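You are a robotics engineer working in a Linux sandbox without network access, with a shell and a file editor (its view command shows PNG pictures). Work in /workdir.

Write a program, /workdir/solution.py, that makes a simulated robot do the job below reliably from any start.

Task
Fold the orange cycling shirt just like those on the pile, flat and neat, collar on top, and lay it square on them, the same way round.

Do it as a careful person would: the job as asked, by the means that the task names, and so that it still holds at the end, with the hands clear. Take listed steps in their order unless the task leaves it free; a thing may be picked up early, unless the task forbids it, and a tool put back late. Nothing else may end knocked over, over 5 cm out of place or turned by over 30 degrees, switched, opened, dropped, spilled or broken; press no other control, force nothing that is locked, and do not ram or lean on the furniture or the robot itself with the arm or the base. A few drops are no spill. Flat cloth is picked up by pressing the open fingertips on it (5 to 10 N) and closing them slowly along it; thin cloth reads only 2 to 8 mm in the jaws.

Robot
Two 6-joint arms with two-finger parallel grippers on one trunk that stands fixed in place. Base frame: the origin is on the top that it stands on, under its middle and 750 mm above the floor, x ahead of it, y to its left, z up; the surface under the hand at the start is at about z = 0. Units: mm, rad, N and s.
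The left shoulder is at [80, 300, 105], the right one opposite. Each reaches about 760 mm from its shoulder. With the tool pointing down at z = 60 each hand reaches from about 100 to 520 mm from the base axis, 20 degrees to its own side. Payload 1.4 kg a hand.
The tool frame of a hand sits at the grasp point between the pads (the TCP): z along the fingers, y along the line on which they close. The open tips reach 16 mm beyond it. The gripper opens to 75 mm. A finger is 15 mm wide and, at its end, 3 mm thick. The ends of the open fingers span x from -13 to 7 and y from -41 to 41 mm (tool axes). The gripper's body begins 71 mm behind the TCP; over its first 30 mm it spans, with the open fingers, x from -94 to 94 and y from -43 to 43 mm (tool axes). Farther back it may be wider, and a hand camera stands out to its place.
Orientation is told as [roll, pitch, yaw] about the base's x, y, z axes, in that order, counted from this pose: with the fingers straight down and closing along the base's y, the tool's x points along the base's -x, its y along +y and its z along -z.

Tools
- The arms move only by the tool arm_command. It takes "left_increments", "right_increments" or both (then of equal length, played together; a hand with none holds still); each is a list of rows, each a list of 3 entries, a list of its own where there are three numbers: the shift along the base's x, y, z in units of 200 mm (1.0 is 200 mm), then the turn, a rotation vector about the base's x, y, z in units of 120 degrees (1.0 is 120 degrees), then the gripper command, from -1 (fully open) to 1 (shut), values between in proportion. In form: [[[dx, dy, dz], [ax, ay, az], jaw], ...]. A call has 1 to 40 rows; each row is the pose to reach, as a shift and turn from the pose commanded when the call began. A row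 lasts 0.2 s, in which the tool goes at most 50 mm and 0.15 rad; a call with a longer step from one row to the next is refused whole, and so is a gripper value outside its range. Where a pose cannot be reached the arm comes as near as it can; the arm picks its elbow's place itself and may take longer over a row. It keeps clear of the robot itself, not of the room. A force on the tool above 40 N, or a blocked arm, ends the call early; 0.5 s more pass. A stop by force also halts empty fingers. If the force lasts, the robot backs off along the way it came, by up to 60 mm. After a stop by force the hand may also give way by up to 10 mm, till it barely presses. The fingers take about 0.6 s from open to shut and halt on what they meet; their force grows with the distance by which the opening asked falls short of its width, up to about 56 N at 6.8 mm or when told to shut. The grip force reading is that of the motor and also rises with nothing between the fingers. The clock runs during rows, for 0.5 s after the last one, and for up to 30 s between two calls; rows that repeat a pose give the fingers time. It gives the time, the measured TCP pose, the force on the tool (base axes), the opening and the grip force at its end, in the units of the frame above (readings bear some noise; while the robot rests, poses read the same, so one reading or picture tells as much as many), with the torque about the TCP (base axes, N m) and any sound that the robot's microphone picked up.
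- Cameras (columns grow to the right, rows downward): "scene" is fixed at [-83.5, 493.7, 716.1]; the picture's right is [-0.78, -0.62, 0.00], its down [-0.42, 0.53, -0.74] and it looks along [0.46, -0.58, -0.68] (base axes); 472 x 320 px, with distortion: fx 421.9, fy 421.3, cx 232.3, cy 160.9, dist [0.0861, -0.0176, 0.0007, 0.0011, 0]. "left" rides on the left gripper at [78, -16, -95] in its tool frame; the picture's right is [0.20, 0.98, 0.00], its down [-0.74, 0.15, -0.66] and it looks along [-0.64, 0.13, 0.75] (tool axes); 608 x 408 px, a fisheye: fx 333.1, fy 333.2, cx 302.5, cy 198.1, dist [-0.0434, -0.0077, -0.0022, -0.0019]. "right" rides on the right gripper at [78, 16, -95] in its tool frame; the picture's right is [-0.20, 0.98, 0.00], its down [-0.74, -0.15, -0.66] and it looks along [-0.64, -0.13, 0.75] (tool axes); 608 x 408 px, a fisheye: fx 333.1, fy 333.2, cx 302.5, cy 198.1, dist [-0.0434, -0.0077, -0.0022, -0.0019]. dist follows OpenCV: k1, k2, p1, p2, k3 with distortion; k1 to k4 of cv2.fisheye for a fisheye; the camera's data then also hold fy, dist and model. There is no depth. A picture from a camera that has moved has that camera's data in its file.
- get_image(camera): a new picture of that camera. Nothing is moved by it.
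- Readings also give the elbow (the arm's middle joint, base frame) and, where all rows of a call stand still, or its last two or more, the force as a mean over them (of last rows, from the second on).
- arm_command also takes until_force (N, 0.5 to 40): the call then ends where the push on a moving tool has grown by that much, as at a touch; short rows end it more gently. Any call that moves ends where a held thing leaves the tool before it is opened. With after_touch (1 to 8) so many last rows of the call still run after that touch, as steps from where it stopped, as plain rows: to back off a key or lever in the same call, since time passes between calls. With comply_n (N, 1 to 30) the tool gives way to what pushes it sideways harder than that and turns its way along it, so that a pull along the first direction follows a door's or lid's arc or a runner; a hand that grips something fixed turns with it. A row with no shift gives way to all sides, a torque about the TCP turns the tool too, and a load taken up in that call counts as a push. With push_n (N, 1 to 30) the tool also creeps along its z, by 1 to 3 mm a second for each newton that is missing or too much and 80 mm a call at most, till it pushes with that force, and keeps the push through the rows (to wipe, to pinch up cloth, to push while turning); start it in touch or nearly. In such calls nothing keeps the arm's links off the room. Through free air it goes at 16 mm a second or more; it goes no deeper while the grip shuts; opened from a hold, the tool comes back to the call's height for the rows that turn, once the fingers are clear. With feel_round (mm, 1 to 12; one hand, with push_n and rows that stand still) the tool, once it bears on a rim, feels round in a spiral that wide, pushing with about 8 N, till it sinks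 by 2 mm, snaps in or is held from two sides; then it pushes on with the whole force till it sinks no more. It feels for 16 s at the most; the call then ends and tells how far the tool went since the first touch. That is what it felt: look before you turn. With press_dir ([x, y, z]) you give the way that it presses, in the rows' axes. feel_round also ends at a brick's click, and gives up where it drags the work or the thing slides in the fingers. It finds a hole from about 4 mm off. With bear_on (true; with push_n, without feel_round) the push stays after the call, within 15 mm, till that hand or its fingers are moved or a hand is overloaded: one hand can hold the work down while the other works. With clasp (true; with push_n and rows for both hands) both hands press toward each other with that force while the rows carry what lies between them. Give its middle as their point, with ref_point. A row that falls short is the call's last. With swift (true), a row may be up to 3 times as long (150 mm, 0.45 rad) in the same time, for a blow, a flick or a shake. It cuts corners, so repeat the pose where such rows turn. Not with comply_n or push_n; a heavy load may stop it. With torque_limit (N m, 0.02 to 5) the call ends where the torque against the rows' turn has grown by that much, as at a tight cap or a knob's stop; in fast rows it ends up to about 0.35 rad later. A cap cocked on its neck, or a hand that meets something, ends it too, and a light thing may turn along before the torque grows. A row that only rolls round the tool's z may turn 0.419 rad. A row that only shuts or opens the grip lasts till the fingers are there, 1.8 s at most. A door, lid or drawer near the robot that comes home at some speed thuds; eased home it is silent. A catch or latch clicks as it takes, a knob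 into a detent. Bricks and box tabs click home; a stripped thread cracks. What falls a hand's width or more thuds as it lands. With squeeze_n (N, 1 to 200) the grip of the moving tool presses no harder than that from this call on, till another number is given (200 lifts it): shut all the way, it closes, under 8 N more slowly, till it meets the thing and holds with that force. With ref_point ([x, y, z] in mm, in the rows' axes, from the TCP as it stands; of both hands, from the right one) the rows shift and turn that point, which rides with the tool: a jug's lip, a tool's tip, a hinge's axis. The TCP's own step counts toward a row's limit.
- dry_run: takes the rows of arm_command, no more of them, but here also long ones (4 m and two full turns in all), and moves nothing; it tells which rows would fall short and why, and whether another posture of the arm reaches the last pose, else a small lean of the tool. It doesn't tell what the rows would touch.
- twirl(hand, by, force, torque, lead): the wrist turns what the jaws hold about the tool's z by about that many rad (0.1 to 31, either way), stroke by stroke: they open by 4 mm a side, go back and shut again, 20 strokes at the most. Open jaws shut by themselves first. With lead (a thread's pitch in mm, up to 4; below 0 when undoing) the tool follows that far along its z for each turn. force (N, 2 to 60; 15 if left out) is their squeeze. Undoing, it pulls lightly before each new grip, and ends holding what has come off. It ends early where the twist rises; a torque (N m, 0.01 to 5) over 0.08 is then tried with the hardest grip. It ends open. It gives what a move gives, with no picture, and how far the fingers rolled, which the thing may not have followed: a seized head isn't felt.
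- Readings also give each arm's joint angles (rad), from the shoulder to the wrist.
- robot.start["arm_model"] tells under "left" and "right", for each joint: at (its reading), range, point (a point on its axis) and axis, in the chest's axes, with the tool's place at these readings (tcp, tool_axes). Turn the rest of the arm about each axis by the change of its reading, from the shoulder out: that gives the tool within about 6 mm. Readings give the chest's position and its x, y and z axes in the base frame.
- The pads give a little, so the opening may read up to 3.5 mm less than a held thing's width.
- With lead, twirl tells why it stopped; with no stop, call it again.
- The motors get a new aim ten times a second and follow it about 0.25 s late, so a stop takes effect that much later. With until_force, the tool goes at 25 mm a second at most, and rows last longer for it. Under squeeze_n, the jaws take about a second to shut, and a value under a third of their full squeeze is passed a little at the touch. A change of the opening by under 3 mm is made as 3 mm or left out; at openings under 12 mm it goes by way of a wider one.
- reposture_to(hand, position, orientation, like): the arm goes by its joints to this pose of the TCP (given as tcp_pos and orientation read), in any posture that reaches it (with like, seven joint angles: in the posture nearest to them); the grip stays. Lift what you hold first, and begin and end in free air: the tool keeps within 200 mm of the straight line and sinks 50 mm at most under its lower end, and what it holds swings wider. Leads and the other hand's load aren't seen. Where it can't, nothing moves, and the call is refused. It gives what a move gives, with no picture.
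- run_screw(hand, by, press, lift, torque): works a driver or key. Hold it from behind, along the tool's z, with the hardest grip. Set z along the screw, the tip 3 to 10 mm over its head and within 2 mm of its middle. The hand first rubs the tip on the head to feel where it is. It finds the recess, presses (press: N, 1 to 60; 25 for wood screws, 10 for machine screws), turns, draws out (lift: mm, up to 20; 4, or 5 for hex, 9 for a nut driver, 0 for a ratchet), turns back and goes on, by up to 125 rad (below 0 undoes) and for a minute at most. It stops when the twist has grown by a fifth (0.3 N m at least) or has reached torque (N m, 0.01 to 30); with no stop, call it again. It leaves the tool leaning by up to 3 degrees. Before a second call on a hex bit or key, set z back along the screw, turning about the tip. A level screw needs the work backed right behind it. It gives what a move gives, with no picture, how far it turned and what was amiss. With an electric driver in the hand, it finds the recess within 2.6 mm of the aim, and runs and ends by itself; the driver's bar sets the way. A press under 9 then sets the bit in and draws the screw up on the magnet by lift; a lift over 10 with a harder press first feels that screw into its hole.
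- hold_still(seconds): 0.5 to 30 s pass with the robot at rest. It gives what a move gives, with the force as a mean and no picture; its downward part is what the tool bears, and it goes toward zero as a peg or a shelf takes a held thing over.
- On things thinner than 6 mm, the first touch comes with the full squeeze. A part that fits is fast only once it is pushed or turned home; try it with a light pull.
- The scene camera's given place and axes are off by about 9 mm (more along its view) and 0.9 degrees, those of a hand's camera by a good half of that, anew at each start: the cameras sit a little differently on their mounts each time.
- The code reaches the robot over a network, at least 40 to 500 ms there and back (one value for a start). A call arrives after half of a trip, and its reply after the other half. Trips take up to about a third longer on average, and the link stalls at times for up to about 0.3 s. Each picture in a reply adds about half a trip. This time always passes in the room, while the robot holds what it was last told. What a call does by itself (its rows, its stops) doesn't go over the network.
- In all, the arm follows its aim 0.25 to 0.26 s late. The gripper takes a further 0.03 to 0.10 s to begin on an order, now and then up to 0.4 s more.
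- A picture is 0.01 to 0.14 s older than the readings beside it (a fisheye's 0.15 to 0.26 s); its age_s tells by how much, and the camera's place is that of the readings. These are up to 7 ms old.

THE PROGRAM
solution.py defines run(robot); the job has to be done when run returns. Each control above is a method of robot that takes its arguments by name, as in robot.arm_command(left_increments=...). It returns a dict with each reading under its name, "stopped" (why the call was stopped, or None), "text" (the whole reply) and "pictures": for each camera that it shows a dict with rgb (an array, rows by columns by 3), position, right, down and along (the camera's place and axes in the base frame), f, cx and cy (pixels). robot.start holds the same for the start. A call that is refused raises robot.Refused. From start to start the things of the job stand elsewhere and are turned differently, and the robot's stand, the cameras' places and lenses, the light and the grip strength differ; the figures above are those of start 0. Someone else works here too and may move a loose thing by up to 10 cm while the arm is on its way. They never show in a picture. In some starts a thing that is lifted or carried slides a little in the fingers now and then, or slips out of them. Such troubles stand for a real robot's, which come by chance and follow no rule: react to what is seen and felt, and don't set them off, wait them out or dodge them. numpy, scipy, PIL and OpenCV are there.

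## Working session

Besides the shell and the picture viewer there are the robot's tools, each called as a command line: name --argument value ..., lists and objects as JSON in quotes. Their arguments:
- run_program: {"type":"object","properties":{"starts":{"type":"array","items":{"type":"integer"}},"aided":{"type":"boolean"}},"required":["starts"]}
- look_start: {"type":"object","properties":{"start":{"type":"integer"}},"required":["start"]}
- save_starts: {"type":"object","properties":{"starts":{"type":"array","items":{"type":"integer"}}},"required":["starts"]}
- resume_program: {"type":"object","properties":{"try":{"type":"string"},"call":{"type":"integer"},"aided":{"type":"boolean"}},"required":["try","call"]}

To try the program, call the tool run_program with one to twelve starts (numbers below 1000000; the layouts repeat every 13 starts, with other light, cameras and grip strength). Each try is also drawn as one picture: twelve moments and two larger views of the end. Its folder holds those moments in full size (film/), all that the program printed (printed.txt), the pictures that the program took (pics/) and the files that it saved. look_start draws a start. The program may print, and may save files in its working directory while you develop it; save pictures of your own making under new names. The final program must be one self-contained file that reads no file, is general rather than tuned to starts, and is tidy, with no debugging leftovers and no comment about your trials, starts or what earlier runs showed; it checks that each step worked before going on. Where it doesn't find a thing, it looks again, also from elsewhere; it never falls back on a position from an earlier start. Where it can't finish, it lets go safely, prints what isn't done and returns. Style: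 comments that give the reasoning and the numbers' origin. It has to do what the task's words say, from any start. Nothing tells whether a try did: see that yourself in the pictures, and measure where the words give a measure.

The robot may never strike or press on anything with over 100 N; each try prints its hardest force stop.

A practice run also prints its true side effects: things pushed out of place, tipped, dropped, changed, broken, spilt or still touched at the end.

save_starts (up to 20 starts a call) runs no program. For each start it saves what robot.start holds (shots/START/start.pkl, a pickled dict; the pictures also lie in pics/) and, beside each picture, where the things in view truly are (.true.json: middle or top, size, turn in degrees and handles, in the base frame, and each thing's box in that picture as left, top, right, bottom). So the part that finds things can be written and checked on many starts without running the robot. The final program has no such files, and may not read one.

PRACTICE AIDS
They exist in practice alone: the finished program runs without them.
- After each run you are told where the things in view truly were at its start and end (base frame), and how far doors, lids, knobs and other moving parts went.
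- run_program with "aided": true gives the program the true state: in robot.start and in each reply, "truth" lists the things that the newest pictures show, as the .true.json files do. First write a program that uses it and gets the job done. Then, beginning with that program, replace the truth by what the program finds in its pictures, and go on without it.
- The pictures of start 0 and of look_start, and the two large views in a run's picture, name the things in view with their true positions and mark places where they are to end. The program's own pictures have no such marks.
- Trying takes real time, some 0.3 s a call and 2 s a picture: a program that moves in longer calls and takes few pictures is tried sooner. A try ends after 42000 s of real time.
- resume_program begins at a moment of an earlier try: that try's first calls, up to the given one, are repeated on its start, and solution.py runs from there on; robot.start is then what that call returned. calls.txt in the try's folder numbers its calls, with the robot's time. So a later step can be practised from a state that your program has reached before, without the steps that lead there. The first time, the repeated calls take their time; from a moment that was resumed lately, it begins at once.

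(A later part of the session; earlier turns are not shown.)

```bash
cd /workdir; cat src/b_see.py src/c_pile.py
```

```text
# ---------------------------------------------------------------- seeing

def project(lens, rays):
    """Pixels of directions in a fisheye camera's own axes."""
    k = lens["dist"]
    r = np.hypot(rays[..., 0], rays[..., 1]) + 1e-9
    t = np.minimum(np.arctan2(r, rays[..., 2]), 1.45)
    scale = t * (1 + t**2 * (k[0] + t**2 * (k[1] + t**2 * (k[2] + t**2 * k[3])))) / r
    return np.stack([lens["cx"] + lens["f"] * rays[..., 0] * scale,
                     lens["cy"] + lens["fy"] * rays[..., 1] * scale], -1)


def unproject(lens, pixels):
    K = np.array([[lens["f"], 0, lens["cx"]], [0, lens["fy"], lens["cy"]], [0, 0, 1.0]])
    flat = cv2.fisheye.undistortPoints(pixels.reshape(-1, 1, 2).astype(float), K, np.array(lens["dist"], float))
    return np.c_[flat[:, 0], np.ones(len(pixels))]


def pick(image, pixels):
    """The image's values at these pixels, or at its rim for those beyond it."""
    column, row = np.moveaxis(pixels.round().astype(int), -1, 0)
    return image[row.clip(0, image.shape[0] - 1), column.clip(0, image.shape[1] - 1)]


def free_field(hand, margin):
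    """Where a hand camera's picture shows neither its rim nor the shut fingers."""
    free = np.zeros((408, 608), np.uint8)
    cv2.circle(free, (302, 198), 330, 1, -1)
    fingers = np.array([(303, 148), (321, 148), (345, 205), (424, 300), (424, 315), (466, 315), (480, 408),
                        (165, 408), (170, 345), (218, 335), (222, 290), (285, 205)])
    cv2.fillPoly(free, [fingers if hand == "right" else fingers * [-1, 1] + [605, 0]], 0)
    return cv2.erode(free, np.ones((2 * margin + 1,) * 2), borderValue=0) > 0


def colours(rgb):
    """Hue in degrees, saturation and value from 0 to 1, after taking out the camera's colour cast
    (judged by the bright, pale pixels, which are mostly table)."""
    image = cv2.GaussianBlur(rgb.astype(np.float32), (0, 0), 0.8)
    pale = (image.min(2) > 0.75 * image.max(2)) & (image.min(2) > 120)
    if pale.sum() > 2000:
        white = np.median(image[pale], axis=0)
        image *= white.mean() / white
    return np.moveaxis(cv2.cvtColor(image / 255, cv2.COLOR_RGB2HSV), -1, 0)


def is_orange(rgb):
    hue, saturation, value = colours(rgb)
    return ((hue < 33) | (hue > 352)) & (saturation > 0.36) & (value > 0.25)


class View:
    """A hand camera's picture, with the means to lay it on a level plane."""

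    def __init__(self, picture, arm):
        self.rgb, self.lens, self.arm = picture["rgb"], picture, arm
        self.read_place = np.array(picture["position"], float)
        self.read_axes = np.array([picture["right"], picture["down"], picture["along"]], float)
        _, tool, points, axes = arm.chain(arm.posture() - arm.offsets)
        # How the camera turns and shifts with the six joint offsets and the six of its mount.
        self.sway = np.block([[axes.T, tool, np.zeros((3, 3))],
                              [np.cross(axes, self.read_place - points).T, np.zeros((3, 3)), tool]])
        self.shut = arm.opening < 5

    def pose(self, error=None):
        if error is None:
            error = self.sway @ np.r_[self.arm.offsets, self.arm.mount]
        return self.read_place + error[3:], self.read_axes @ turn(error[:3]).T

    def on_plane(self, rays, z, error=None):
        place, axes = self.pose(error)
        d = rays @ axes
        return place[:2] + d[:, :2] * ((z - place[2]) / np.minimum(d[:, 2], -0.05))[:, None]

    def blobs(self, mask):
        """Outlines, in pixels, of the mask's sizeable patches, the largest first."""
        mask = cv2.morphologyEx(mask.astype(np.uint8), cv2.MORPH_OPEN, np.ones((3, 3)))
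        found = cv2.findContours(mask, cv2.RETR_EXTERNAL, cv2.CHAIN_APPROX_NONE)[0]
        return [c[:, 0].astype(float) for c in sorted(found, key=cv2.contourArea, reverse=True)
                if cv2.contourArea(c) > 1500]

    def edge(self, outline):
        """Rays to an outline, set to a fraction of a pixel, which of them are the thing's own edge
        (and not the picture's or a finger's), and which have bare table beside them."""
        tangent = np.roll(outline, -3, 0) - np.roll(outline, 3, 0)
        across = tangent[:, ::-1] * [-1, 1] / (np.hypot(*tangent.T)[:, None] + 1e-9)
        probe = outline[:, None] + across[:, None] * np.arange(-4, 4.1, 0.5)[:, None]
        colour = np.stack([map_coordinates(self.rgb[..., i].astype(float), [probe[..., 1], probe[..., 0]],
                                           order=1, mode="nearest") for i in range(3)], -1)
        inner, outer = colour[:, :2].mean(1), colour[:, -2:].mean(1)
        change = (outer - inner)[:, None]
        share = ((colour - inner[:, None]) * change).sum(-1) / ((change * change).sum(-1) + 1)
        pixels = outline + across * (4.25 - 0.5 * share.clip(0, 1).sum(1))[:, None].clip(-2, 2)
        own = pick(free_field(self.arm.hand, 4), outline)
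        if not self.shut:
            own = (outer.max(1) > 110) & (np.abs(outline - [303.5, 203.5]) < [298, 198]).all(1)
        rays = unproject(self.lens, pixels)
        near = np.linalg.norm(self.on_plane(rays, 0) - [300, 0], axis=1) < 800
        return rays, own, own & near & (outer.min(1) > 90) & (outer.min(1) > 0.7 * outer.max(1))

    def shirt_edge(self):
        """`edge` for the orange patch that borders most on the table: wood in the room is orange too."""
        edges = [self.edge(outline) for outline in self.blobs(is_orange(self.rgb))[:6]]
        edges = [e for e in edges if e[2].sum() > 60]
        return max(edges, key=lambda e: e[2].sum()) if edges else None

    def shirt_outline(self, z):
        """Points on the shirt's edge, which lies about z over the table."""
        edge = self.shirt_edge()
        return np.zeros((0, 2)) if edge is None else self.on_plane(edge[0][edge[1]], z)

    def edges_near(self, xy, radius, z):
        """Points near xy where orange cloth borders on the table; the fingers may part it into patches."""
        edges = [self.edge(outline) for outline in self.blobs(is_orange(self.rgb))[:6]]
        points = self.on_plane(np.vstack([np.zeros((0, 3))] + [rays[table] for rays, _, table in edges]), z)
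        return points[np.linalg.norm(points - xy, axis=1) < radius]


class Shirt:
    """A T-shirt's cut in its own frame, from the middle of the collar's back edge.

    The numbers are this kind of shirt's outline, measured in calibrated pictures; `stretch`
    fits them to the one on the table."""

    CUT = np.array([(0, 0), (-2, 23), (-8, 42), (-17, 53), (-5, 66), (28, 147), (62, 210), (94, 260),
                    (187, 203), (170, 165), (433, 165)], float)

    def __init__(self, stretch=(1, 1)):
        self.half = self.CUT * stretch
        self.outline = np.vstack([self.half[::-1], self.half[1:] * [1, -1]])
        self.top, self.length = self.half[3, 0], self.half[-1, 0]
        self.cuff, self.armpit, self.corner = self.half[7:9], self.half[9], self.half[10]


def find_flat_shirt(points):
    """The frame that lays the cut best on these edge points, and their median misfit."""
    points = points[::max(1, len(points) // 120)]
    outline, middle, fits = Shirt().outline, (points.min(0) + points.max(0)) / 2, []
    for angle in np.arange(0, 2 * np.pi, np.pi / 8):
        fit = least_squares(lambda x: edge_distance(Frame(x[:2], x[2]).local(points), outline),
                            np.r_[middle - 200 * toward(angle), angle], loss="soft_l1", f_scale=8,
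                            x_scale=[1, 1, 0.005], max_nfev=25)
        fits.append((fit.cost, Frame(fit.x[:2], wrap(fit.x[2])), np.median(np.abs(fit.fun))))
    return min(fits, key=lambda f: f[0])[1:]


def calibrate(views, frame):
    """Fits the shirt's place and size and both arms' errors so that all views of the flat shirt agree.

    Sets the arms' offsets and mounts; returns the shirt's frame, its cut and the worst view's misfit."""
    seen = [(view, view.shirt_edge()) for view in views]
    seen = [(view, edge[0][edge[2]][::4]) for view, edge in seen if edge is not None]
    # Expected sizes of the unknowns: the joints' add up to the stated 2 to 6 degrees at the hand.
    arm_spread = np.r_[np.radians([1, 1, 1.5, 1.5, 1.5, 2.5, 0.4, 0.4, 0.4]), 3, 3, 3]
    view_spread = np.r_[np.radians([0.3] * 3), 1.5, 1.5, 1.5]
    spread = np.r_[100, 100, 0.3, 0.01, 0.01, arm_spread, arm_spread, np.tile(view_spread, len(seen))]
    x = np.zeros(len(spread))

    def misfit(view, rays, y):
        return edge_distance(frame.moved(y[:2], y[2]).local(view.on_plane(rays, 2.5, y[5:])), Shirt(1 + y[3:5]).outline)

    steps = np.r_[0.1, 0.1, [2e-4] * 6, 0.1, 0.1, 0.1]
    for noise in (12, 8, 6, 5, 4, 3, 3, 2, 2, 1.5, 1.5, 1.5):       # mm
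        curvature, pull, errors = np.diag(spread**-2), x / spread**2, []
        for i, (view, rays) in enumerate(seen):
            mix = np.zeros((11, len(x)))
            mix[:5, :5] = np.eye(5)
            first = 5 + 12 * HANDS.index(view.arm.hand)
            mix[5:, first:first + 12] = view.sway
            mix[5:, 29 + 6 * i:35 + 6 * i] = np.eye(6)
            y = mix @ x
            error = misfit(view, rays, y)
            J = np.array([(misfit(view, rays, y + d) - error) / d.sum() for d in np.diag(steps)]).T @ mix
            # Points far worse than most of their view count for little.
            errors.append(np.median(np.abs(error)))
            trusted = max(noise, 2.5 * errors[-1])
            weight = 1 / (1 + (error / trusted)**2)**2 / max(noise, 0.3 * trusted)**2
            curvature += J.T @ (J * weight[:, None])
            pull += J.T @ (error * weight)
        x -= np.linalg.solve(curvature, pull)
    for view, _ in seen:
        first = 5 + 12 * HANDS.index(view.arm.hand)
        view.arm.offsets, view.arm.mount = x[first:first + 6], x[first + 6:first + 12]
    return frame.moved(x[:2], x[2]), Shirt(1 + x[3:5]), max(errors)


def follow(frame, marks, outline):
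    """Moves the frame so that its marks lie on the outline; also gives the share of them that do."""
    tree = cKDTree(outline)

    def misfit(x):
        return tree.query(frame.moved(x[:2], x[2]).world(marks))[0]

    # Someone may have moved the shirt by up to 100 mm.
    guesses = sorted(itertools.product(range(-100, 101, 20), range(-100, 101, 20), [0]), key=lambda x: np.minimum(misfit(x), 25).sum())
    fits = [least_squares(misfit, x, loss="soft_l1", f_scale=3, x_scale=[1, 1, 0.005], max_nfev=30) for x in [(0, 0, 0)] + guesses[:4]]
    fit = min(fits, key=lambda f: f.cost)
    return frame.moved(fit.x[:2], fit.x[2]), np.mean(fit.fun < 6)


class Table:
    """A map, in cells of 10 mm, of where the views show table or the flat shirt on it."""

    CELLS = np.stack(np.meshgrid(np.arange(0, 800, 10.0), np.arange(-800, 800, 10.0), indexing="ij"), -1)

    def __init__(self, views, pile):
        votes = np.zeros(self.CELLS.shape[:2])
        for view in views:
            place, axes = view.pose()
            rays = np.dstack([self.CELLS, 0 * votes]) - place
            pixels = project(view.lens, rays @ axes.T)
            _, saturation, value = colours(view.rgb)
            bare = pick((saturation < 0.25) & (value > 0.45) | is_orange(view.rgb), pixels)
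            seen = pick(free_field(view.arm.hand, 8), pixels) & (place[2] > 0.55 * np.linalg.norm(rays, axis=-1))
            votes += view.shut * seen * np.where(bare, 1.1, -1)
        # The pile hides the table under and just behind it.
        under = edge_distance(self.CELLS.reshape(-1, 2), pile.corners()).reshape(votes.shape) < 25
        free = np.pad((votes > 0) | under, 1).astype(np.uint8)
        self.margins = 10 * cv2.distanceTransform(cv2.morphologyEx(free, cv2.MORPH_CLOSE, np.ones((3, 3))), cv2.DIST_L2, 3) - 5

    def margin(self, points):
        """How far each point lies from the table's edge or anything fixed on it."""
        return pick(self.margins, ((points - self.CELLS[0, 0]) / 10 + 1)[..., ::-1])


class Packet:
    """A folded shirt: its frame (from its middle, u from the collar to the fold), its size, and the
    height of the surface on which the next thing lies."""

    def __init__(self, frame, length, width, height=0.0):
        self.frame, self.length, self.width, self.height = frame, length, width, height

    def corners(self, frame=None):
        return (frame or self.frame).world(box(self.length, self.width))

    def distance(self, points, frame=None):
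        beyond = np.abs((frame or self.frame).local(points)) - [self.length / 2, self.width / 2]
        return np.linalg.norm(np.maximum(beyond, 0), axis=-1)


def side_lines(local):
    """Offset and slope of the left and right edges of a long patch, from the middle of its length."""
    u0, u1 = local[:, 0].min(), local[:, 0].max()
    middle = local[np.abs(local[:, 0] - (u0 + u1) / 2) < 0.33 * (u1 - u0)]
    centre = (middle[:, 1].min() + middle[:, 1].max()) / 2
    return [np.polyfit(*middle[side * (middle[:, 1] - centre) > 0].T, 1) for side in (1, -1)]


def square_up(points, frame):
    """The frame shifted sideways and turned to run midway between these points' two side edges."""
    for _ in range(2):
        left, right = side_lines(frame.local(points))
        frame = frame.moved([0, (left[1] + right[1]) / 2], np.arctan((left[0] + right[0]) / 2))
    return frame


def end_at(local, v, way):
    """How far along u an outline reaches at this v, forward (way 1) or backward (-1)."""
    half = local[way * (local[:, 0] - local[:, 0].mean()) >= 0]
    off = np.abs(half[:, 1] - v)
    return way * (way * half[off <= max(7, off.min()), 0]).max()


def fit_box(points, frame):
    """The packet whose outline these points are, and which lies roughly along `frame`."""
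    frame = square_up(points, frame)
    near, far = np.percentile(frame.local(points)[:, 0], [1, 92])
    frame = frame.moved([(near + far) / 2, 0])
    left, right = side_lines(frame.local(points))
    return Packet(frame, far - near, left[1] - right[1])


def fit_packet(points):
    """Frame (from the middle, u away from the collar), length and width of a folded shirt's outline,
    and the depth of the collar's notch, which tells that end from the fold."""
    centre, size, degrees = cv2.minAreaRect(points.astype(np.float32))
    frame = square_up(points, Frame(centre, np.radians(degrees + (90 if size[1] > size[0] else 0))))
    left, right = side_lines(frame.local(points))
    u, v = frame.local(points).T
    width = left[1] - right[1]

    def notch(way):
        middle, wings = np.abs(v) < 0.08 * width, np.abs(np.abs(v) - 0.27 * width) < 0.1 * width
        if not middle.any() or not wings.any():
            return 0.0
        return np.mean([(way * u[wings & (s * v > 0)]).max(initial=0) for s in (1, -1)]) - (way * u[middle]).max()

    depths = notch(-1), notch(1)
    frame = frame.moved([(u.min() + u.max()) / 2, 0], 0 if depths[0] > depths[1] else np.pi)
    return frame, u.max() - u.min(), width, max(depths) - min(depths)


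def pile_edges(view):
    """Rays to the edge of each coloured patch, other than orange, that stands on the table: to the
    top shirt's own edge, going by the patch's chief colour."""
    hue, saturation, value = colours(view.rgb)
    coloured = (saturation > 0.3) & (value > 0.15) & ~is_orange(view.rgb)
    for outline in view.blobs(coloured)[:8]:
        if view.edge(outline)[2].mean() < 0.3:
            continue
        patch = cv2.fillPoly(np.zeros(hue.shape, np.uint8), [outline.astype(np.int32)], 1).astype(bool) & coloured
        chief = np.argmax(np.histogram(hue[patch], 24, (0, 360))[0]) * 15 + 7.5
        for top in view.blobs(patch & (np.abs(wrap(np.radians(hue - chief))) < 0.7))[:1]:
            rays, own, _ = view.edge(top)
            yield rays[own], own.mean()


def pile_edge(view, height):
    """Rays to the whole edge of a folded shirt that this view shows, or None."""
    for rays, whole in pile_edges(view):
        points = view.on_plane(rays, height)
        size = np.sort(cv2.minAreaRect(points.astype(np.float32))[1]) if len(points) > 50 else (0, 0)
        if whole > 0.97 and size[0] > 120 and size[1] < 330 and fit_packet(points)[3] > 6:
            return rays
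    return None


def pile_height(views, edges, shirt):
    """The pile's height, from how large its top shirt looks: folded, that is half as long as the flat
    one, less 5 mm for the turn. Its edge lies 10 mm under its top, and each shirt adds 21 mm."""
    heights = []
    for view, rays in zip(views, edges):
        eye = view.pose()[0][2]
        heights.append(eye + 10 - eye * ((shirt.length - shirt.top) / 2 - 5) / fit_packet(view.on_plane(rays, 0))[1])
    note("height", np.array(heights))
    return 21.0 * max(2, int(np.mean(heights) / 21 + 0.25))
```

```bash
cd /workdir; cat dev/mont.py dev/firstfinal.py; ls runs/017_start5; python3 dev/firstfinal.py 017:5,017:8,017:12,017:1,017:2 1 3
```

```text
exec(open('/workdir/dev/viz.py').read())
# usage: mont.py run starts(comma) pattern(comma) scale [cols]
run=sys.argv[1]; starts=sys.argv[2].split(','); pats=sys.argv[3].split(','); sc=float(sys.argv[4])
rows=[]
for s in starts:
    fs=sorted(f for p in pats for f in glob.glob(f'/workdir/runs/{run}_start{s}/v*{p}.jpg'))
    rows.append([lab(cv2.resize(cv2.imread(f),None,fx=sc,fy=sc,interpolation=cv2.INTER_AREA),s+' '+os.path.basename(f)[1:-4]) for f in fs])
if len(sys.argv)>5: n=int(sys.argv[5]); ims=sum(rows,[])
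else:
    n=max(map(len,rows)); b=np.zeros((10,10,3),np.uint8); ims=sum([r+[b]*(n-len(r)) for r in rows],[])
m=tile(ims,n); cv2.imwrite('/workdir/dev/m.png',m); print(m.shape)
exec(open('/workdir/dev/viz.py').read())
# usage: firstfinal.py run:start,... scale cols [index]
ims=[]; idx=int(sys.argv[4]) if len(sys.argv)>4 else 0
for rs in sys.argv[1].split(','):
    r,s=rs.split(':'); fs=sorted(glob.glob(f'/workdir/runs/{r}_start{s}/v*final.jpg'))
    if not fs: continue
    im=cv2.imread(fs[idx]); 
    c=lambda u,v:(int((v+150)/.7),int((u+160)/.7))
    cv2.rectangle(im,c(-114.5,-94.5),c(114.5,94.5),(0,255,0),1)
    ims.append(lab(cv2.resize(im,None,fx=float(sys.argv[2]),fy=float(sys.argv[2]),interpolation=cv2.INTER_AREA),rs))
m=tile(ims,int(sys.argv[3])); cv2.imwrite('/workdir/dev/m.png',m); print(m.shape)
calls.txt
film
film.png
log.txt
moves.pkl
pics
printed.txt
solution.py
v01_table.jpg
v02_top.jpg
v03_top.jpg
v04_top.jpg
v05_top.jpg
v06_top.jpg
v07_fold_in_half_laidl.jpg
v08_fold_in_half_laidr.jpg
v09_pack.jpg
v10_pack.jpg
v11_lay_pinchedl.jpg
v12_lay_pinchedr.jpg
v13_lay_apexl.jpg
v14_lay_apexr.jpg
v15_lay_laidl.jpg
v16_lay_laidr.jpg
v17_final.jpg
views.pkl
(920, 1293, 3)
```

View /workdir/dev/m.png

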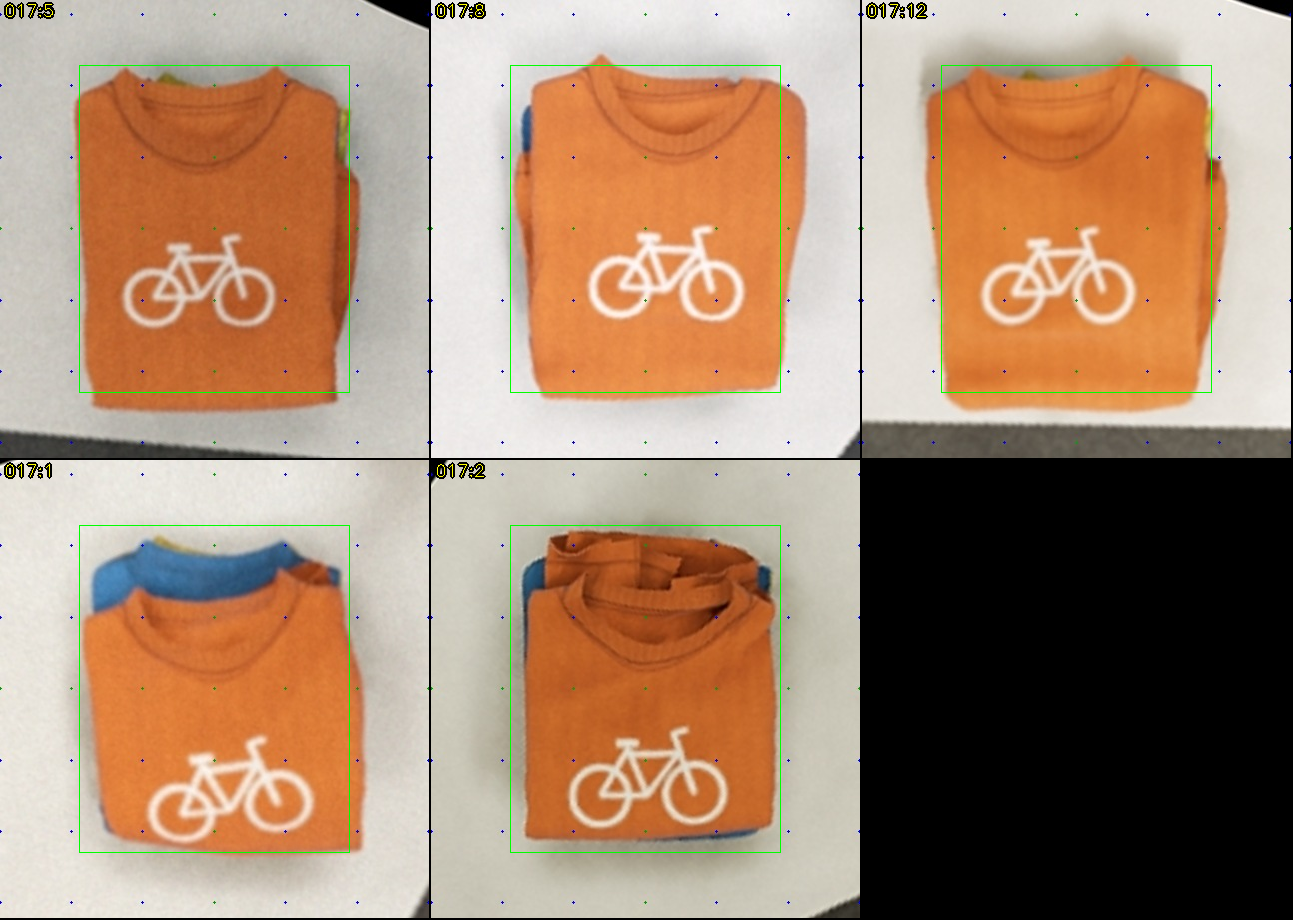

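```bash
cd /workdir; grep -v PLANDETAIL runs/017_start11/log.txt | cut -c1-220 | sed -n '30,140p'
```

```text
 t=44.4 r n=4 tip [ 405. -327.  115.] err [-1. -0. -5.] lean 1 hd 157 F [-0.4  1.  -1.5] gap 24.0 q [ 0.   0.4  1.4  1.4  1.6 -1.1]   
 t=47.0 r n=10 tip [ 420. -218.  410.] err [ 2. -2. -5.] lean 48 hd -24 F [0.1 0.4 0.5] gap 0.0 q [-0.   0.   0.9  1.4  1.3  1.9] sw  
WATCH right [ 268. -354.] 38.7 0.7
== fold_sleeve
PLAN r 0.0
 t=50.4 r n=10 tip [ 505. -439.  117.] err [-0.  2.  6.] lean 7 hd 161 F [-6.7  1.9 -2.6] gap 30.1 q [-0.2  0.7  0.8  1.5  1.6 -1.5] sw  
 t=51.5 r n=2 tip [ 504. -440.   62.] err [-1.  1.  5.] lean 1 hd 161 F [ 1.2 -0.4 -0.8] gap 30.1 q [-0.2  0.8  0.8  1.5  1.6 -1.5]   
INPLACE right 101 [  0.4  -10.11] 0.52
 t=52.8 r n=1 tip [ 509. -449.   42.] err [2. 2. 9.] lean 1 hd 160 F [ 2.2 -0.4  2. ] gap 30.1 q [-0.2  0.9  0.9  1.4  1.6 -1.5]   
 t=54.1 r n=3 tip [ 509. -449.    4.] err [2. 2. 6.] lean 1 hd 160 F [ 4.4 -0.9  1.9] gap 30.1 q [-0.2  0.9  1.   1.3  1.6 -1.5]   
 t=58.2 r n=17 tip [ 509. -449.    1.] err [14. -9. 33.] lean 0 hd 160 F [-2.2  1.   9.1] gap 3.2 q [-0.2  0.9  1.   1.3  1.6 -1.5]   
 t=60.1 r n=5 tip [ 507. -450.   23.] err [-0.  2. -4.] lean 0 hd 160 F [ 6.5 -1.1  0.1] gap 3.2 q [-0.2  0.9  0.9  1.4  1.6 -1.5]   
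GAP fold_sleeve 3.2
 t=61.6 r n=4 tip [ 370. -287.   38.] err [ 3.  4. -0.] lean 1 hd 110 F [ 5.  -0.3  0.6] gap 3.2 q [ 0.1  0.3  1.7  1.1  1.6 -0.3] sw  
 t=62.8 r n=2 tip [ 347. -273.   15.] err [3. 1. 1.] lean 0 hd 103 F [ 4.2 -1.   0.3] gap 3.2 q [ 0.1  0.3  1.9  1.   1.6 -0.1]   
 t=64.5 r n=5 tip [ 333. -241.   23.] err [-3. -1. -5.] lean 1 hd 103 F [-2.2 -1.6 -1. ] gap 24.3 q [ 0.2  0.3  1.9  1.   1.6 -0. ]   
 t=66.0 r n=4 tip [ 336. -241.  115.] err [-1. -1. -5.] lean 1 hd 103 F [-0.2  0.2 -2. ] gap 24.3 q [ 0.2  0.2  1.6  1.4  1.6 -0. ]   
 t=67.9 r n=6 tip [ 341. -151.  440.] err [3. 1. 0.] lean 55 hd 7 F [ 1.  -1.6  2.7] gap 0.0 q [ 0.2 -0.1  0.9  1.4  1.2  1.6] sw  
WATCH right [ 283. -373.] 40.2 0.84
STEPS 368.98 85.01
GOAL [ 120.  350. -160.  -45.] [  52.82 -164.97] -4.81
== slide
PLAN r 0.0
 t=73.3 r n=7 tip [ 378. -293.  118.] err [4. 2. 4.] lean 1 hd 130 F [1.4 0.5 1.3] gap 74.2 q [ 0.1  0.3  1.4  1.4  1.6 -0.6] sw  
 t=74.4 r n=2 tip [ 379. -294.   64.] err [4. 2. 4.] lean 1 hd 130 F [0.8 0.8 1.3] gap 74.2 q [ 0.1  0.3  1.7  1.2  1.6 -0.6]   
 t=75.8 r n=4 tip [ 377. -294.    6.] err [2. 1. 5.] lean 1 hd 130 F [ 1.3 -0.3  2.9] gap 74.2 q [ 0.1  0.4  1.8  1.   1.6 -0.6]   
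 t=80.2 r n=18 tip [ 185. -173.    6.] err [12.  6.  7.] lean 3 hd 85 F [ 3.5 -1.5  8.2] gap 73.9 q [ 0.7 -0.2  2.4  0.9  1.6  0.7]   
 t=81.1 r n=1 tip [ 180. -172.    5.] err [16.  8.  7.] lean 2 hd 85 F [ 2.9 -2.8  8.3] gap 73.9 q [ 0.7 -0.2  2.4  0.9  1.6  0.8]   
 t=82.8 r n=5 tip [ 179. -173.  111.] err [-0. -1. -4.] lean 1 hd 85 F [-0.7 -1.1 -2.3] gap 74.2 q [ 0.7 -0.3  2.1  1.4  1.6  0.7]   
 t=84.7 r n=6 tip [ 441. -220.  313.] err [-2. -3.  1.] lean 34 hd -21 F [ 1.4 -0.1  2. ] gap 0.0 q [-0.   0.1  1.1  1.4  1.3  1.9] sw  
WATCH right [  67. -127.] -12.0 0.5
STEPS 279.83 105.39
GOAL [ 120.  350. -140.   -5.] [-61.18 -62.04] -17.03
== slide
PLAN r 9.3
 t=89.1 r n=9 tip [ 184. -151.  115.] err [-0.  0.  2.] lean 0 hd 139 F [0.8 0.4 0.3] gap 74.2 q [ 0.9 -0.1  1.9  1.4  1.6  0. ] sw  
 t=90.2 r n=2 tip [ 184. -152.   61.] err [-0.  0.  2.] lean 0 hd 139 F [-1.8 -0.5  0. ] gap 74.2 q [ 0.9 -0.1  2.1  1.1  1.6  0. ]   
 t=91.7 r n=4 tip [ 185. -149.    7.] err [1. 2. 6.] lean 1 hd 139 F [-1.7  1.4  8.4] gap 74.2 q [ 0.9 -0.1  2.3  0.9  1.6  0. ]   
 t=95.2 r n=14 tip [  65. -101.   10.] err [ 5. -2. 12.] lean 1 hd 128 F [ 4.  -2.8 12.7] gap 73.9 q [ 1.4 -0.1  2.3  0.9  1.6  0.7]   
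 t=96.1 r n=1 tip [ 54. -99.  10.] err [ 3. -2. 13.] lean 4 hd 122 F [ 3.5 -4.  10.8] gap 73.9 q [ 1.4 -0.   2.3  0.9  1.5  0.8]   
 t=98.1 r n=6 tip [  56. -101.  115.] err [ 2. -1. -4.] lean 5 hd 122 F [ 1.2 -1.3 -2.4] gap 74.2 q [ 1.4 -0.1  1.9  1.4  1.5  0.8]   
 t=100.4 r n=8 tip [347. -34. 301.] err [-5.  3.  0.] lean 30 hd -106 F [-2.  -1.7 -4. ] gap 0.0 q [ 0.9  0.1  1.1  1.4  1.7 -1.9] sw  
WATCH right [ -48. -123.] 0.7 0.4
STEPS 102.99 102.99
== fold_in_half
STRIP [-48.49 -99.74] -8.35 [420.52  -4.15] -0.01 68.27 10 [0, 0]
PLAN lr 49.7
 t=105.8 r n=5 tip [ 327. -229.  115.] err [-0. -1.  3.] lean 16 hd 173 F [ 2.2 -0.4  1. ] gap 30.1 q [ 0.3 -0.1  1.9  1.2  1.4 -1.2] sw  
 t=107.7 l n=6 tip [344. -90. 111.] err [-4.  3.  0.] lean 25 hd 160 F [-4.4  3.8 -1.9] gap 30.1 q [0.7 0.5 1.3 1.1 1.2 2. ] sw  
 t=108.8 l n=2 tip [346. -93.  63.] err [-2. -0.  7.] lean 23 hd 160 F [-2.2  2.2  0.9] gap 30.1 q [0.7 0.6 1.3 1.  1.2 2. ]   
 t=108.8 r n=2 tip [ 329. -227.   62.] err [2. 0. 5.] lean 14 hd 172 F [0.5 0.7 1.2] gap 30.1 q [ 0.3 -0.   2.   1.   1.4 -1.2]   
INPLACE left 90 [ 0.44 -8.  ] 0.55
INPLACE right 128 [1.96 0.36] 0.69
 t=110.6 l n=1 tip [351. -99.  39.] err [1. 1. 5.] lean 24 hd 160 F [ 0.4 -0.4  0.6] gap 30.1 q [0.7 0.7 1.4 1.  1.2 2. ]   
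 t=110.6 r n=1 tip [ 328. -228.   36.] err [1. 0. 2.] lean 15 hd 172 F [3.1 0.3 0.7] gap 30.1 q [ 0.2  0.   2.1  0.9  1.3 -1.2]   
 t=111.9 l n=3 tip [ 351. -100.    9.] err [ 1. -1.  7.] lean 24 hd 160 F [-0.9 -0.5  2.2] gap 30.1 q [0.7 0.7 1.4 0.9 1.2 2. ]   
 t=111.9 r n=3 tip [ 328. -229.    5.] err [ 1. -0.  5.] lean 15 hd 173 F [-1.4 -0.4  4.2] gap 30.1 q [ 0.2  0.1  2.2  0.8  1.3 -1.2]   
 t=116.3 l n=18 tip [343. -90.  -5.] err [  3. -22.  38.] lean 21 hd 160 F [-0.4  1.1  8.2] gap 3.2 q [0.7 0.7 1.4 0.9 1.2 2. ]   
 t=116.3 r n=18 tip [ 321. -229.    4.] err [11.  5. 14.] lean 15 hd 172 F [-0.7 -0.2 10.5] gap 2.9 q [ 0.2  0.1  2.2  0.8  1.3 -1.2]   
 t=118.2 l n=6 tip [349. -97.  16.] err [ -1.   2. -10.] lean 23 hd 160 F [-1.1  0.3 -0.7] gap 3.2 q [0.7 0.7 1.4 0.9 1.2 2. ]   
 t=118.2 r n=6 tip [ 323. -227.   20.] err [-2.  1. -6.] lean 15 hd 173 F [ 1.5  0.9 -1.3] gap 2.9 q [ 0.2  0.   2.1  0.9  1.3 -1.2]   
GAP fold_in_half 3.2 2.9
 t=119.4 l n=2 tip [ 357. -100.   26.] err [-3. -2.  5.] lean 23 hd 160 F [ 1.3 -1.4  0.4] gap 3.2 q [0.7 0.7 1.3 1.  1.2 2. ]   
 t=119.4 r n=2 tip [ 335. -226.   21.] err [-3.  0. -1.] lean 12 hd 173 F [-1.3 -0.3 -0.2] gap 2.9 q [ 0.3  0.   2.1  0.8  1.4 -1.1]   
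 t=122.3 l n=15 tip [130. -57.  94.] err [65. -7. 21.] lean 30 hd 139 F [-1.3  1.3 -0.9] gap 3.2 q [1.1 0.  2.  0.8 1.1 1.9]   SHORT  row 11 (row 11: the arm would meet the other arm; short by 11.0 mm and 0.07 rad)
 t=122.3 r n=15 tip [ 112. -186.   96.] err [ 76. -12.  20.] lean 14 hd -173 F [-0.5 -1.9 -0.5] gap 2.9 q [ 1.1 -0.2  2.1  1.5  1.4 -0.6]   SHORT  row 11 (row 11: the arm would meet the other arm; short by 11.0 mm and 0.
STOPPED the right hand fell short 5
 t=123.8 l n=8 tip [144. -63. 102.] err [ 78. -12.  29.] lean 31 hd 140 F [ 0.2  1.2 -0.7] gap 3.2 q [1.  0.  2.  0.8 1.1 1.9]   SHORT  row 4 (row 4: the arm would meet the other arm; short by 8.0 mm and 0.052 rad)
 t=123.8 r n=8 tip [ 119. -184.   99.] err [ 83. -11.  22.] lean 15 hd -172 F [ 1.2 -1.  -0.4] gap 2.9 q [ 1.1 -0.2  2.1  1.5  1.4 -0.7]   SHORT  row 4 (row 4: the arm would meet the other arm; short by 8.0 mm and 0.052 
STOPPED the right hand fell short 5
 t=125.3 l n=8 tip [152. -65. 105.] err [ 86. -13.  33.] lean 32 hd 140 F [ 1.  -2.1  0.8] gap 3.2 q [1.  0.  2.  0.7 1.1 1.9]  stopped in row 5 (left hand): the arm was blocked (arm near the other arm); the commanded po
 t=125.3 r n=8 tip [ 139. -190.  104.] err [103. -20.  27.] lean 13 hd -167 F [ 0.5  1.2 -0.3] gap 2.9 q [ 1.  -0.3  2.1  1.5  1.4 -0.9]  stopped in row 5 (left hand): the arm was blocked (arm near the other arm); the co
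STOPPED stopped in row 5 (left hand): the arm was blocked (arm near the other arm); the commanded pose is now the measured one 5
 t=129.0 l n=14 tip [350. -97.  11.] err [-0.  2. -3.] lean 23 hd 159 F [ 5.  -4.3 -0.5] gap 3.2 q [0.7 0.7 1.4 0.9 1.2 2. ]   
 t=129.0 r n=14 tip [ 329. -227.   17.] err [2. 2. 3.] lean 15 hd 173 F [0.1 1.  1.6] gap 2.9 q [ 0.2  0.   2.1  0.8  1.3 -1.2]   
 t=140.3 l n=4 tip [348. -97.  20.] err [-1.  2. -8.] lean 23 hd 159 F [ 2.5 -2.8  0.1] gap 30.4 q [0.7 0.7 1.4 0.9 1.2 2. ]   
 t=140.3 r n=4 tip [ 322. -229.   23.] err [-4. -1. -5.] lean 15 hd 173 F [ 0.9 -0.3 -0.9] gap 29.8 q [ 0.2  0.   2.1  0.9  1.3 -1.2]   
 t=141.9 l n=4 tip [352. -83. 112.] err [-1. -0. -8.] lean 26 hd 160 F [-2.1  0.7 -1.2] gap 30.4 q [0.7 0.5 1.3 1.1 1.2 1.9]   
 t=141.9 r n=4 tip [ 322. -243.  116.] err [-1.  2. -3.] lean 17 hd 173 F [ 0.1  0.8 -1.7] gap 29.8 q [ 0.2 -0.2  1.9  1.2  1.3 -1.2]   
FAILED fold_in_half
 t=143.8 l n=6 tip [323. 439. 218.] err [ 2. -3. -1.] lean 25 hd 118 F [1.8 1.3 2.2] gap 30.4 q [-0.5 -0.1  1.5  1.3  1.6  0. ] sw  
 t=145.3 r n=4 tip [ 447. -233.  294.] err [-1.  1.  0.] lean 30 hd -143 F [-2.7 -1.2 -4.3] gap 0.0 q [ 0.2  0.1  1.1  1.4  1.5 -1.9] sw  
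WATCH right [ -43. -116.] -0.3 0.41
== fold_in_half
STRIP [-46.35 -98.45] -8.54 [421.97   2.29] 0.01 68.77 10 [0, 0]
PLAN lr 62.0
 t=150.2 r n=4 tip [ 341. -223.  115.] err [2. 1. 3.] lean 21 hd 173 F [1.8 1.1 0.5] gap 30.1 q [ 0.2 -0.1  1.9  1.2  1.3 -1.2] sw  
 t=152.3 l n=7 tip [355. -87. 109.] err [-4.  1. -3.] lean 23 hd -8 F [ 2.7 -2.7  1.8] gap 30.4 q [ 0.9  0.7  0.9  1.2  1.3 -0.8] sw  
 t=153.3 l n=2 tip [357. -87.  61.] err [-3.  0.  5.] lean 19 hd -8 F [-5.2  5.5 -2.4] gap 30.4 q [ 0.9  0.8  1.   1.2  1.3 -0.8]   
 t=153.3 r n=2 tip [ 340. -223.   61.] err [0. 1. 4.] lean 19 hd 172 F [-1.6  0.   0.2] gap 30.1 q [ 0.2  0.   2.   1.   1.3 -1.2]   
INPLACE left 116 [ 2.75 -4.27] 2.09
INPLACE right 118 [-0.17  0.42] 0.91
 t=155.0 l n=1 tip [363. -93.  40.] err [-1. -1.  5.] lean 19 hd -8 F [ 1.3 -1.8  1.2] gap 30.4 q [ 0.9  0.8  1.   1.1  1.3 -0.8]   
 t=155.0 r n=1 tip [ 339. -223.   39.] err [-1.  2.  5.] lean 19 hd 172 F [ 0.7 -0.4  0.9] gap 30.1 q [ 0.2  0.   2.1  0.9  1.3 -1.2]   
 t=156.3 l n=3 tip [363. -94.   9.] err [-2. -2.  8.] lean 19 hd -8 F [-3.4  3.6  0.1] gap 30.4 q [ 0.9  0.8  1.1  1.   1.3 -0.8]   
 t=156.3 r n=3 tip [ 339. -225.    6.] err [-0.  1.  5.] lean 19 hd 172 F [-0.1 -0.2  3.6] gap 30.1 q [ 0.2  0.1  2.2  0.8  1.3 -1.2]   
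 t=160.5 l n=17 tip [355. -84.  -4.] err [  4. -13.  28.] lean 17 hd -8 F [ 2.6 -3.6  8.5] gap 3.8 q [ 0.9  0.8  1.1  1.1  1.3 -0.8]   
 t=160.5 r n=17 tip [ 331. -226.    4.] err [10.  6. 14.] lean 19 hd 172 F [ 2.8  0.7 11.5] gap 3.2 q [ 0.2  0.1  2.1  0.8  1.2 -1.2]   
 t=162.2 l n=5 tip [360. -89.  18.] err [-3.  2. -9.] lean 18 hd -8 F [-2.7  3.1 -2. ] gap 3.8 q [ 0.9  0.8  1.   1.1  1.3 -0.8]   
 t=162.2 r n=5 tip [ 334. -226.   21.] err [-5. -0. -4.] lean 19 hd 172 F [-0.6 -0.7 -3. ] gap 3.2 q [ 0.2  0.1  2.1  0.9  1.2 -1.2]   
GAP fold_in_half 3.8 3.2
 t=163.3 l n=2 tip [371. -92.  18.] err [-2.  4. -4.] lean 17 hd -9 F [-4.2  5.1 -1.9] gap 3.8 q [ 0.9  0.8  1.   1.   1.4 -0.8]   
 t=163.3 r n=2 tip [ 345. -228.   23.] err [-3.  1.  1.] lean 18 hd 172 F [-3.5  0.3 -1.4] gap 3.2 q [ 0.2  0.1  2.   0.9  1.3 -1.2]   
 t=167.1 l n=15 tip [64. 11. 64.] err [  2.  51. -18.] lean 3 hd -9 F [  2.8  18.7 -10.6] gap 3.5 q [ 1.6  0.3  1.7  1.2  1.6 -0.1]   
 t=167.1 r n=15 tip [  38. -186.   91.] err [-6. -8. 17.] lean 45 hd -175 F [ -2.6 -14.2   8.7] gap 3.2 q [ 1.1 -0.   2.2  1.5  1.  -0.8]   
STOPPED the left hand fell short 6
 t=168.2 l n=2 tip [66.  5. 62.] err [  4.  46. -19.] lean 3 hd -11 F [  2.7  22.8 -13.6] gap 3.5 q [ 1.6  0.3  1.7  1.2  1.6 -0.2]   
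 t=168.2 r n=2 tip [  33. -192.   95.] err [-10. -13.  21.] lean 46 hd -179 F [ -5.1 -16.8  13.8] gap 3.2 q [ 1.1 -0.   2.2  1.6  1.  -0.8]   
STOPPED the left hand fell short 6
 t=169.4 l n=2 tip [70. -0. 57.] err [  8.  41. -24.] lean 4 hd -12 F [  6.3  24.4 -15. ] gap 3.5 q [ 1.6  0.3  1.7  1.2  1.6 -0.2]   
 t=169.4 r n=2 tip [  36. -197.   94.] err [ -8. -17.  20.] lean 47 hd 179 F [ -4.8 -22.5  17.5] gap 3.2 q [ 1.1 -0.   2.2  1.6  1.  -0.8]   
```

```bash
cd /workdir; python3 dev/mont.py 017 11,5,12 top 0.55
```

```text
(864, 1266, 3)
```

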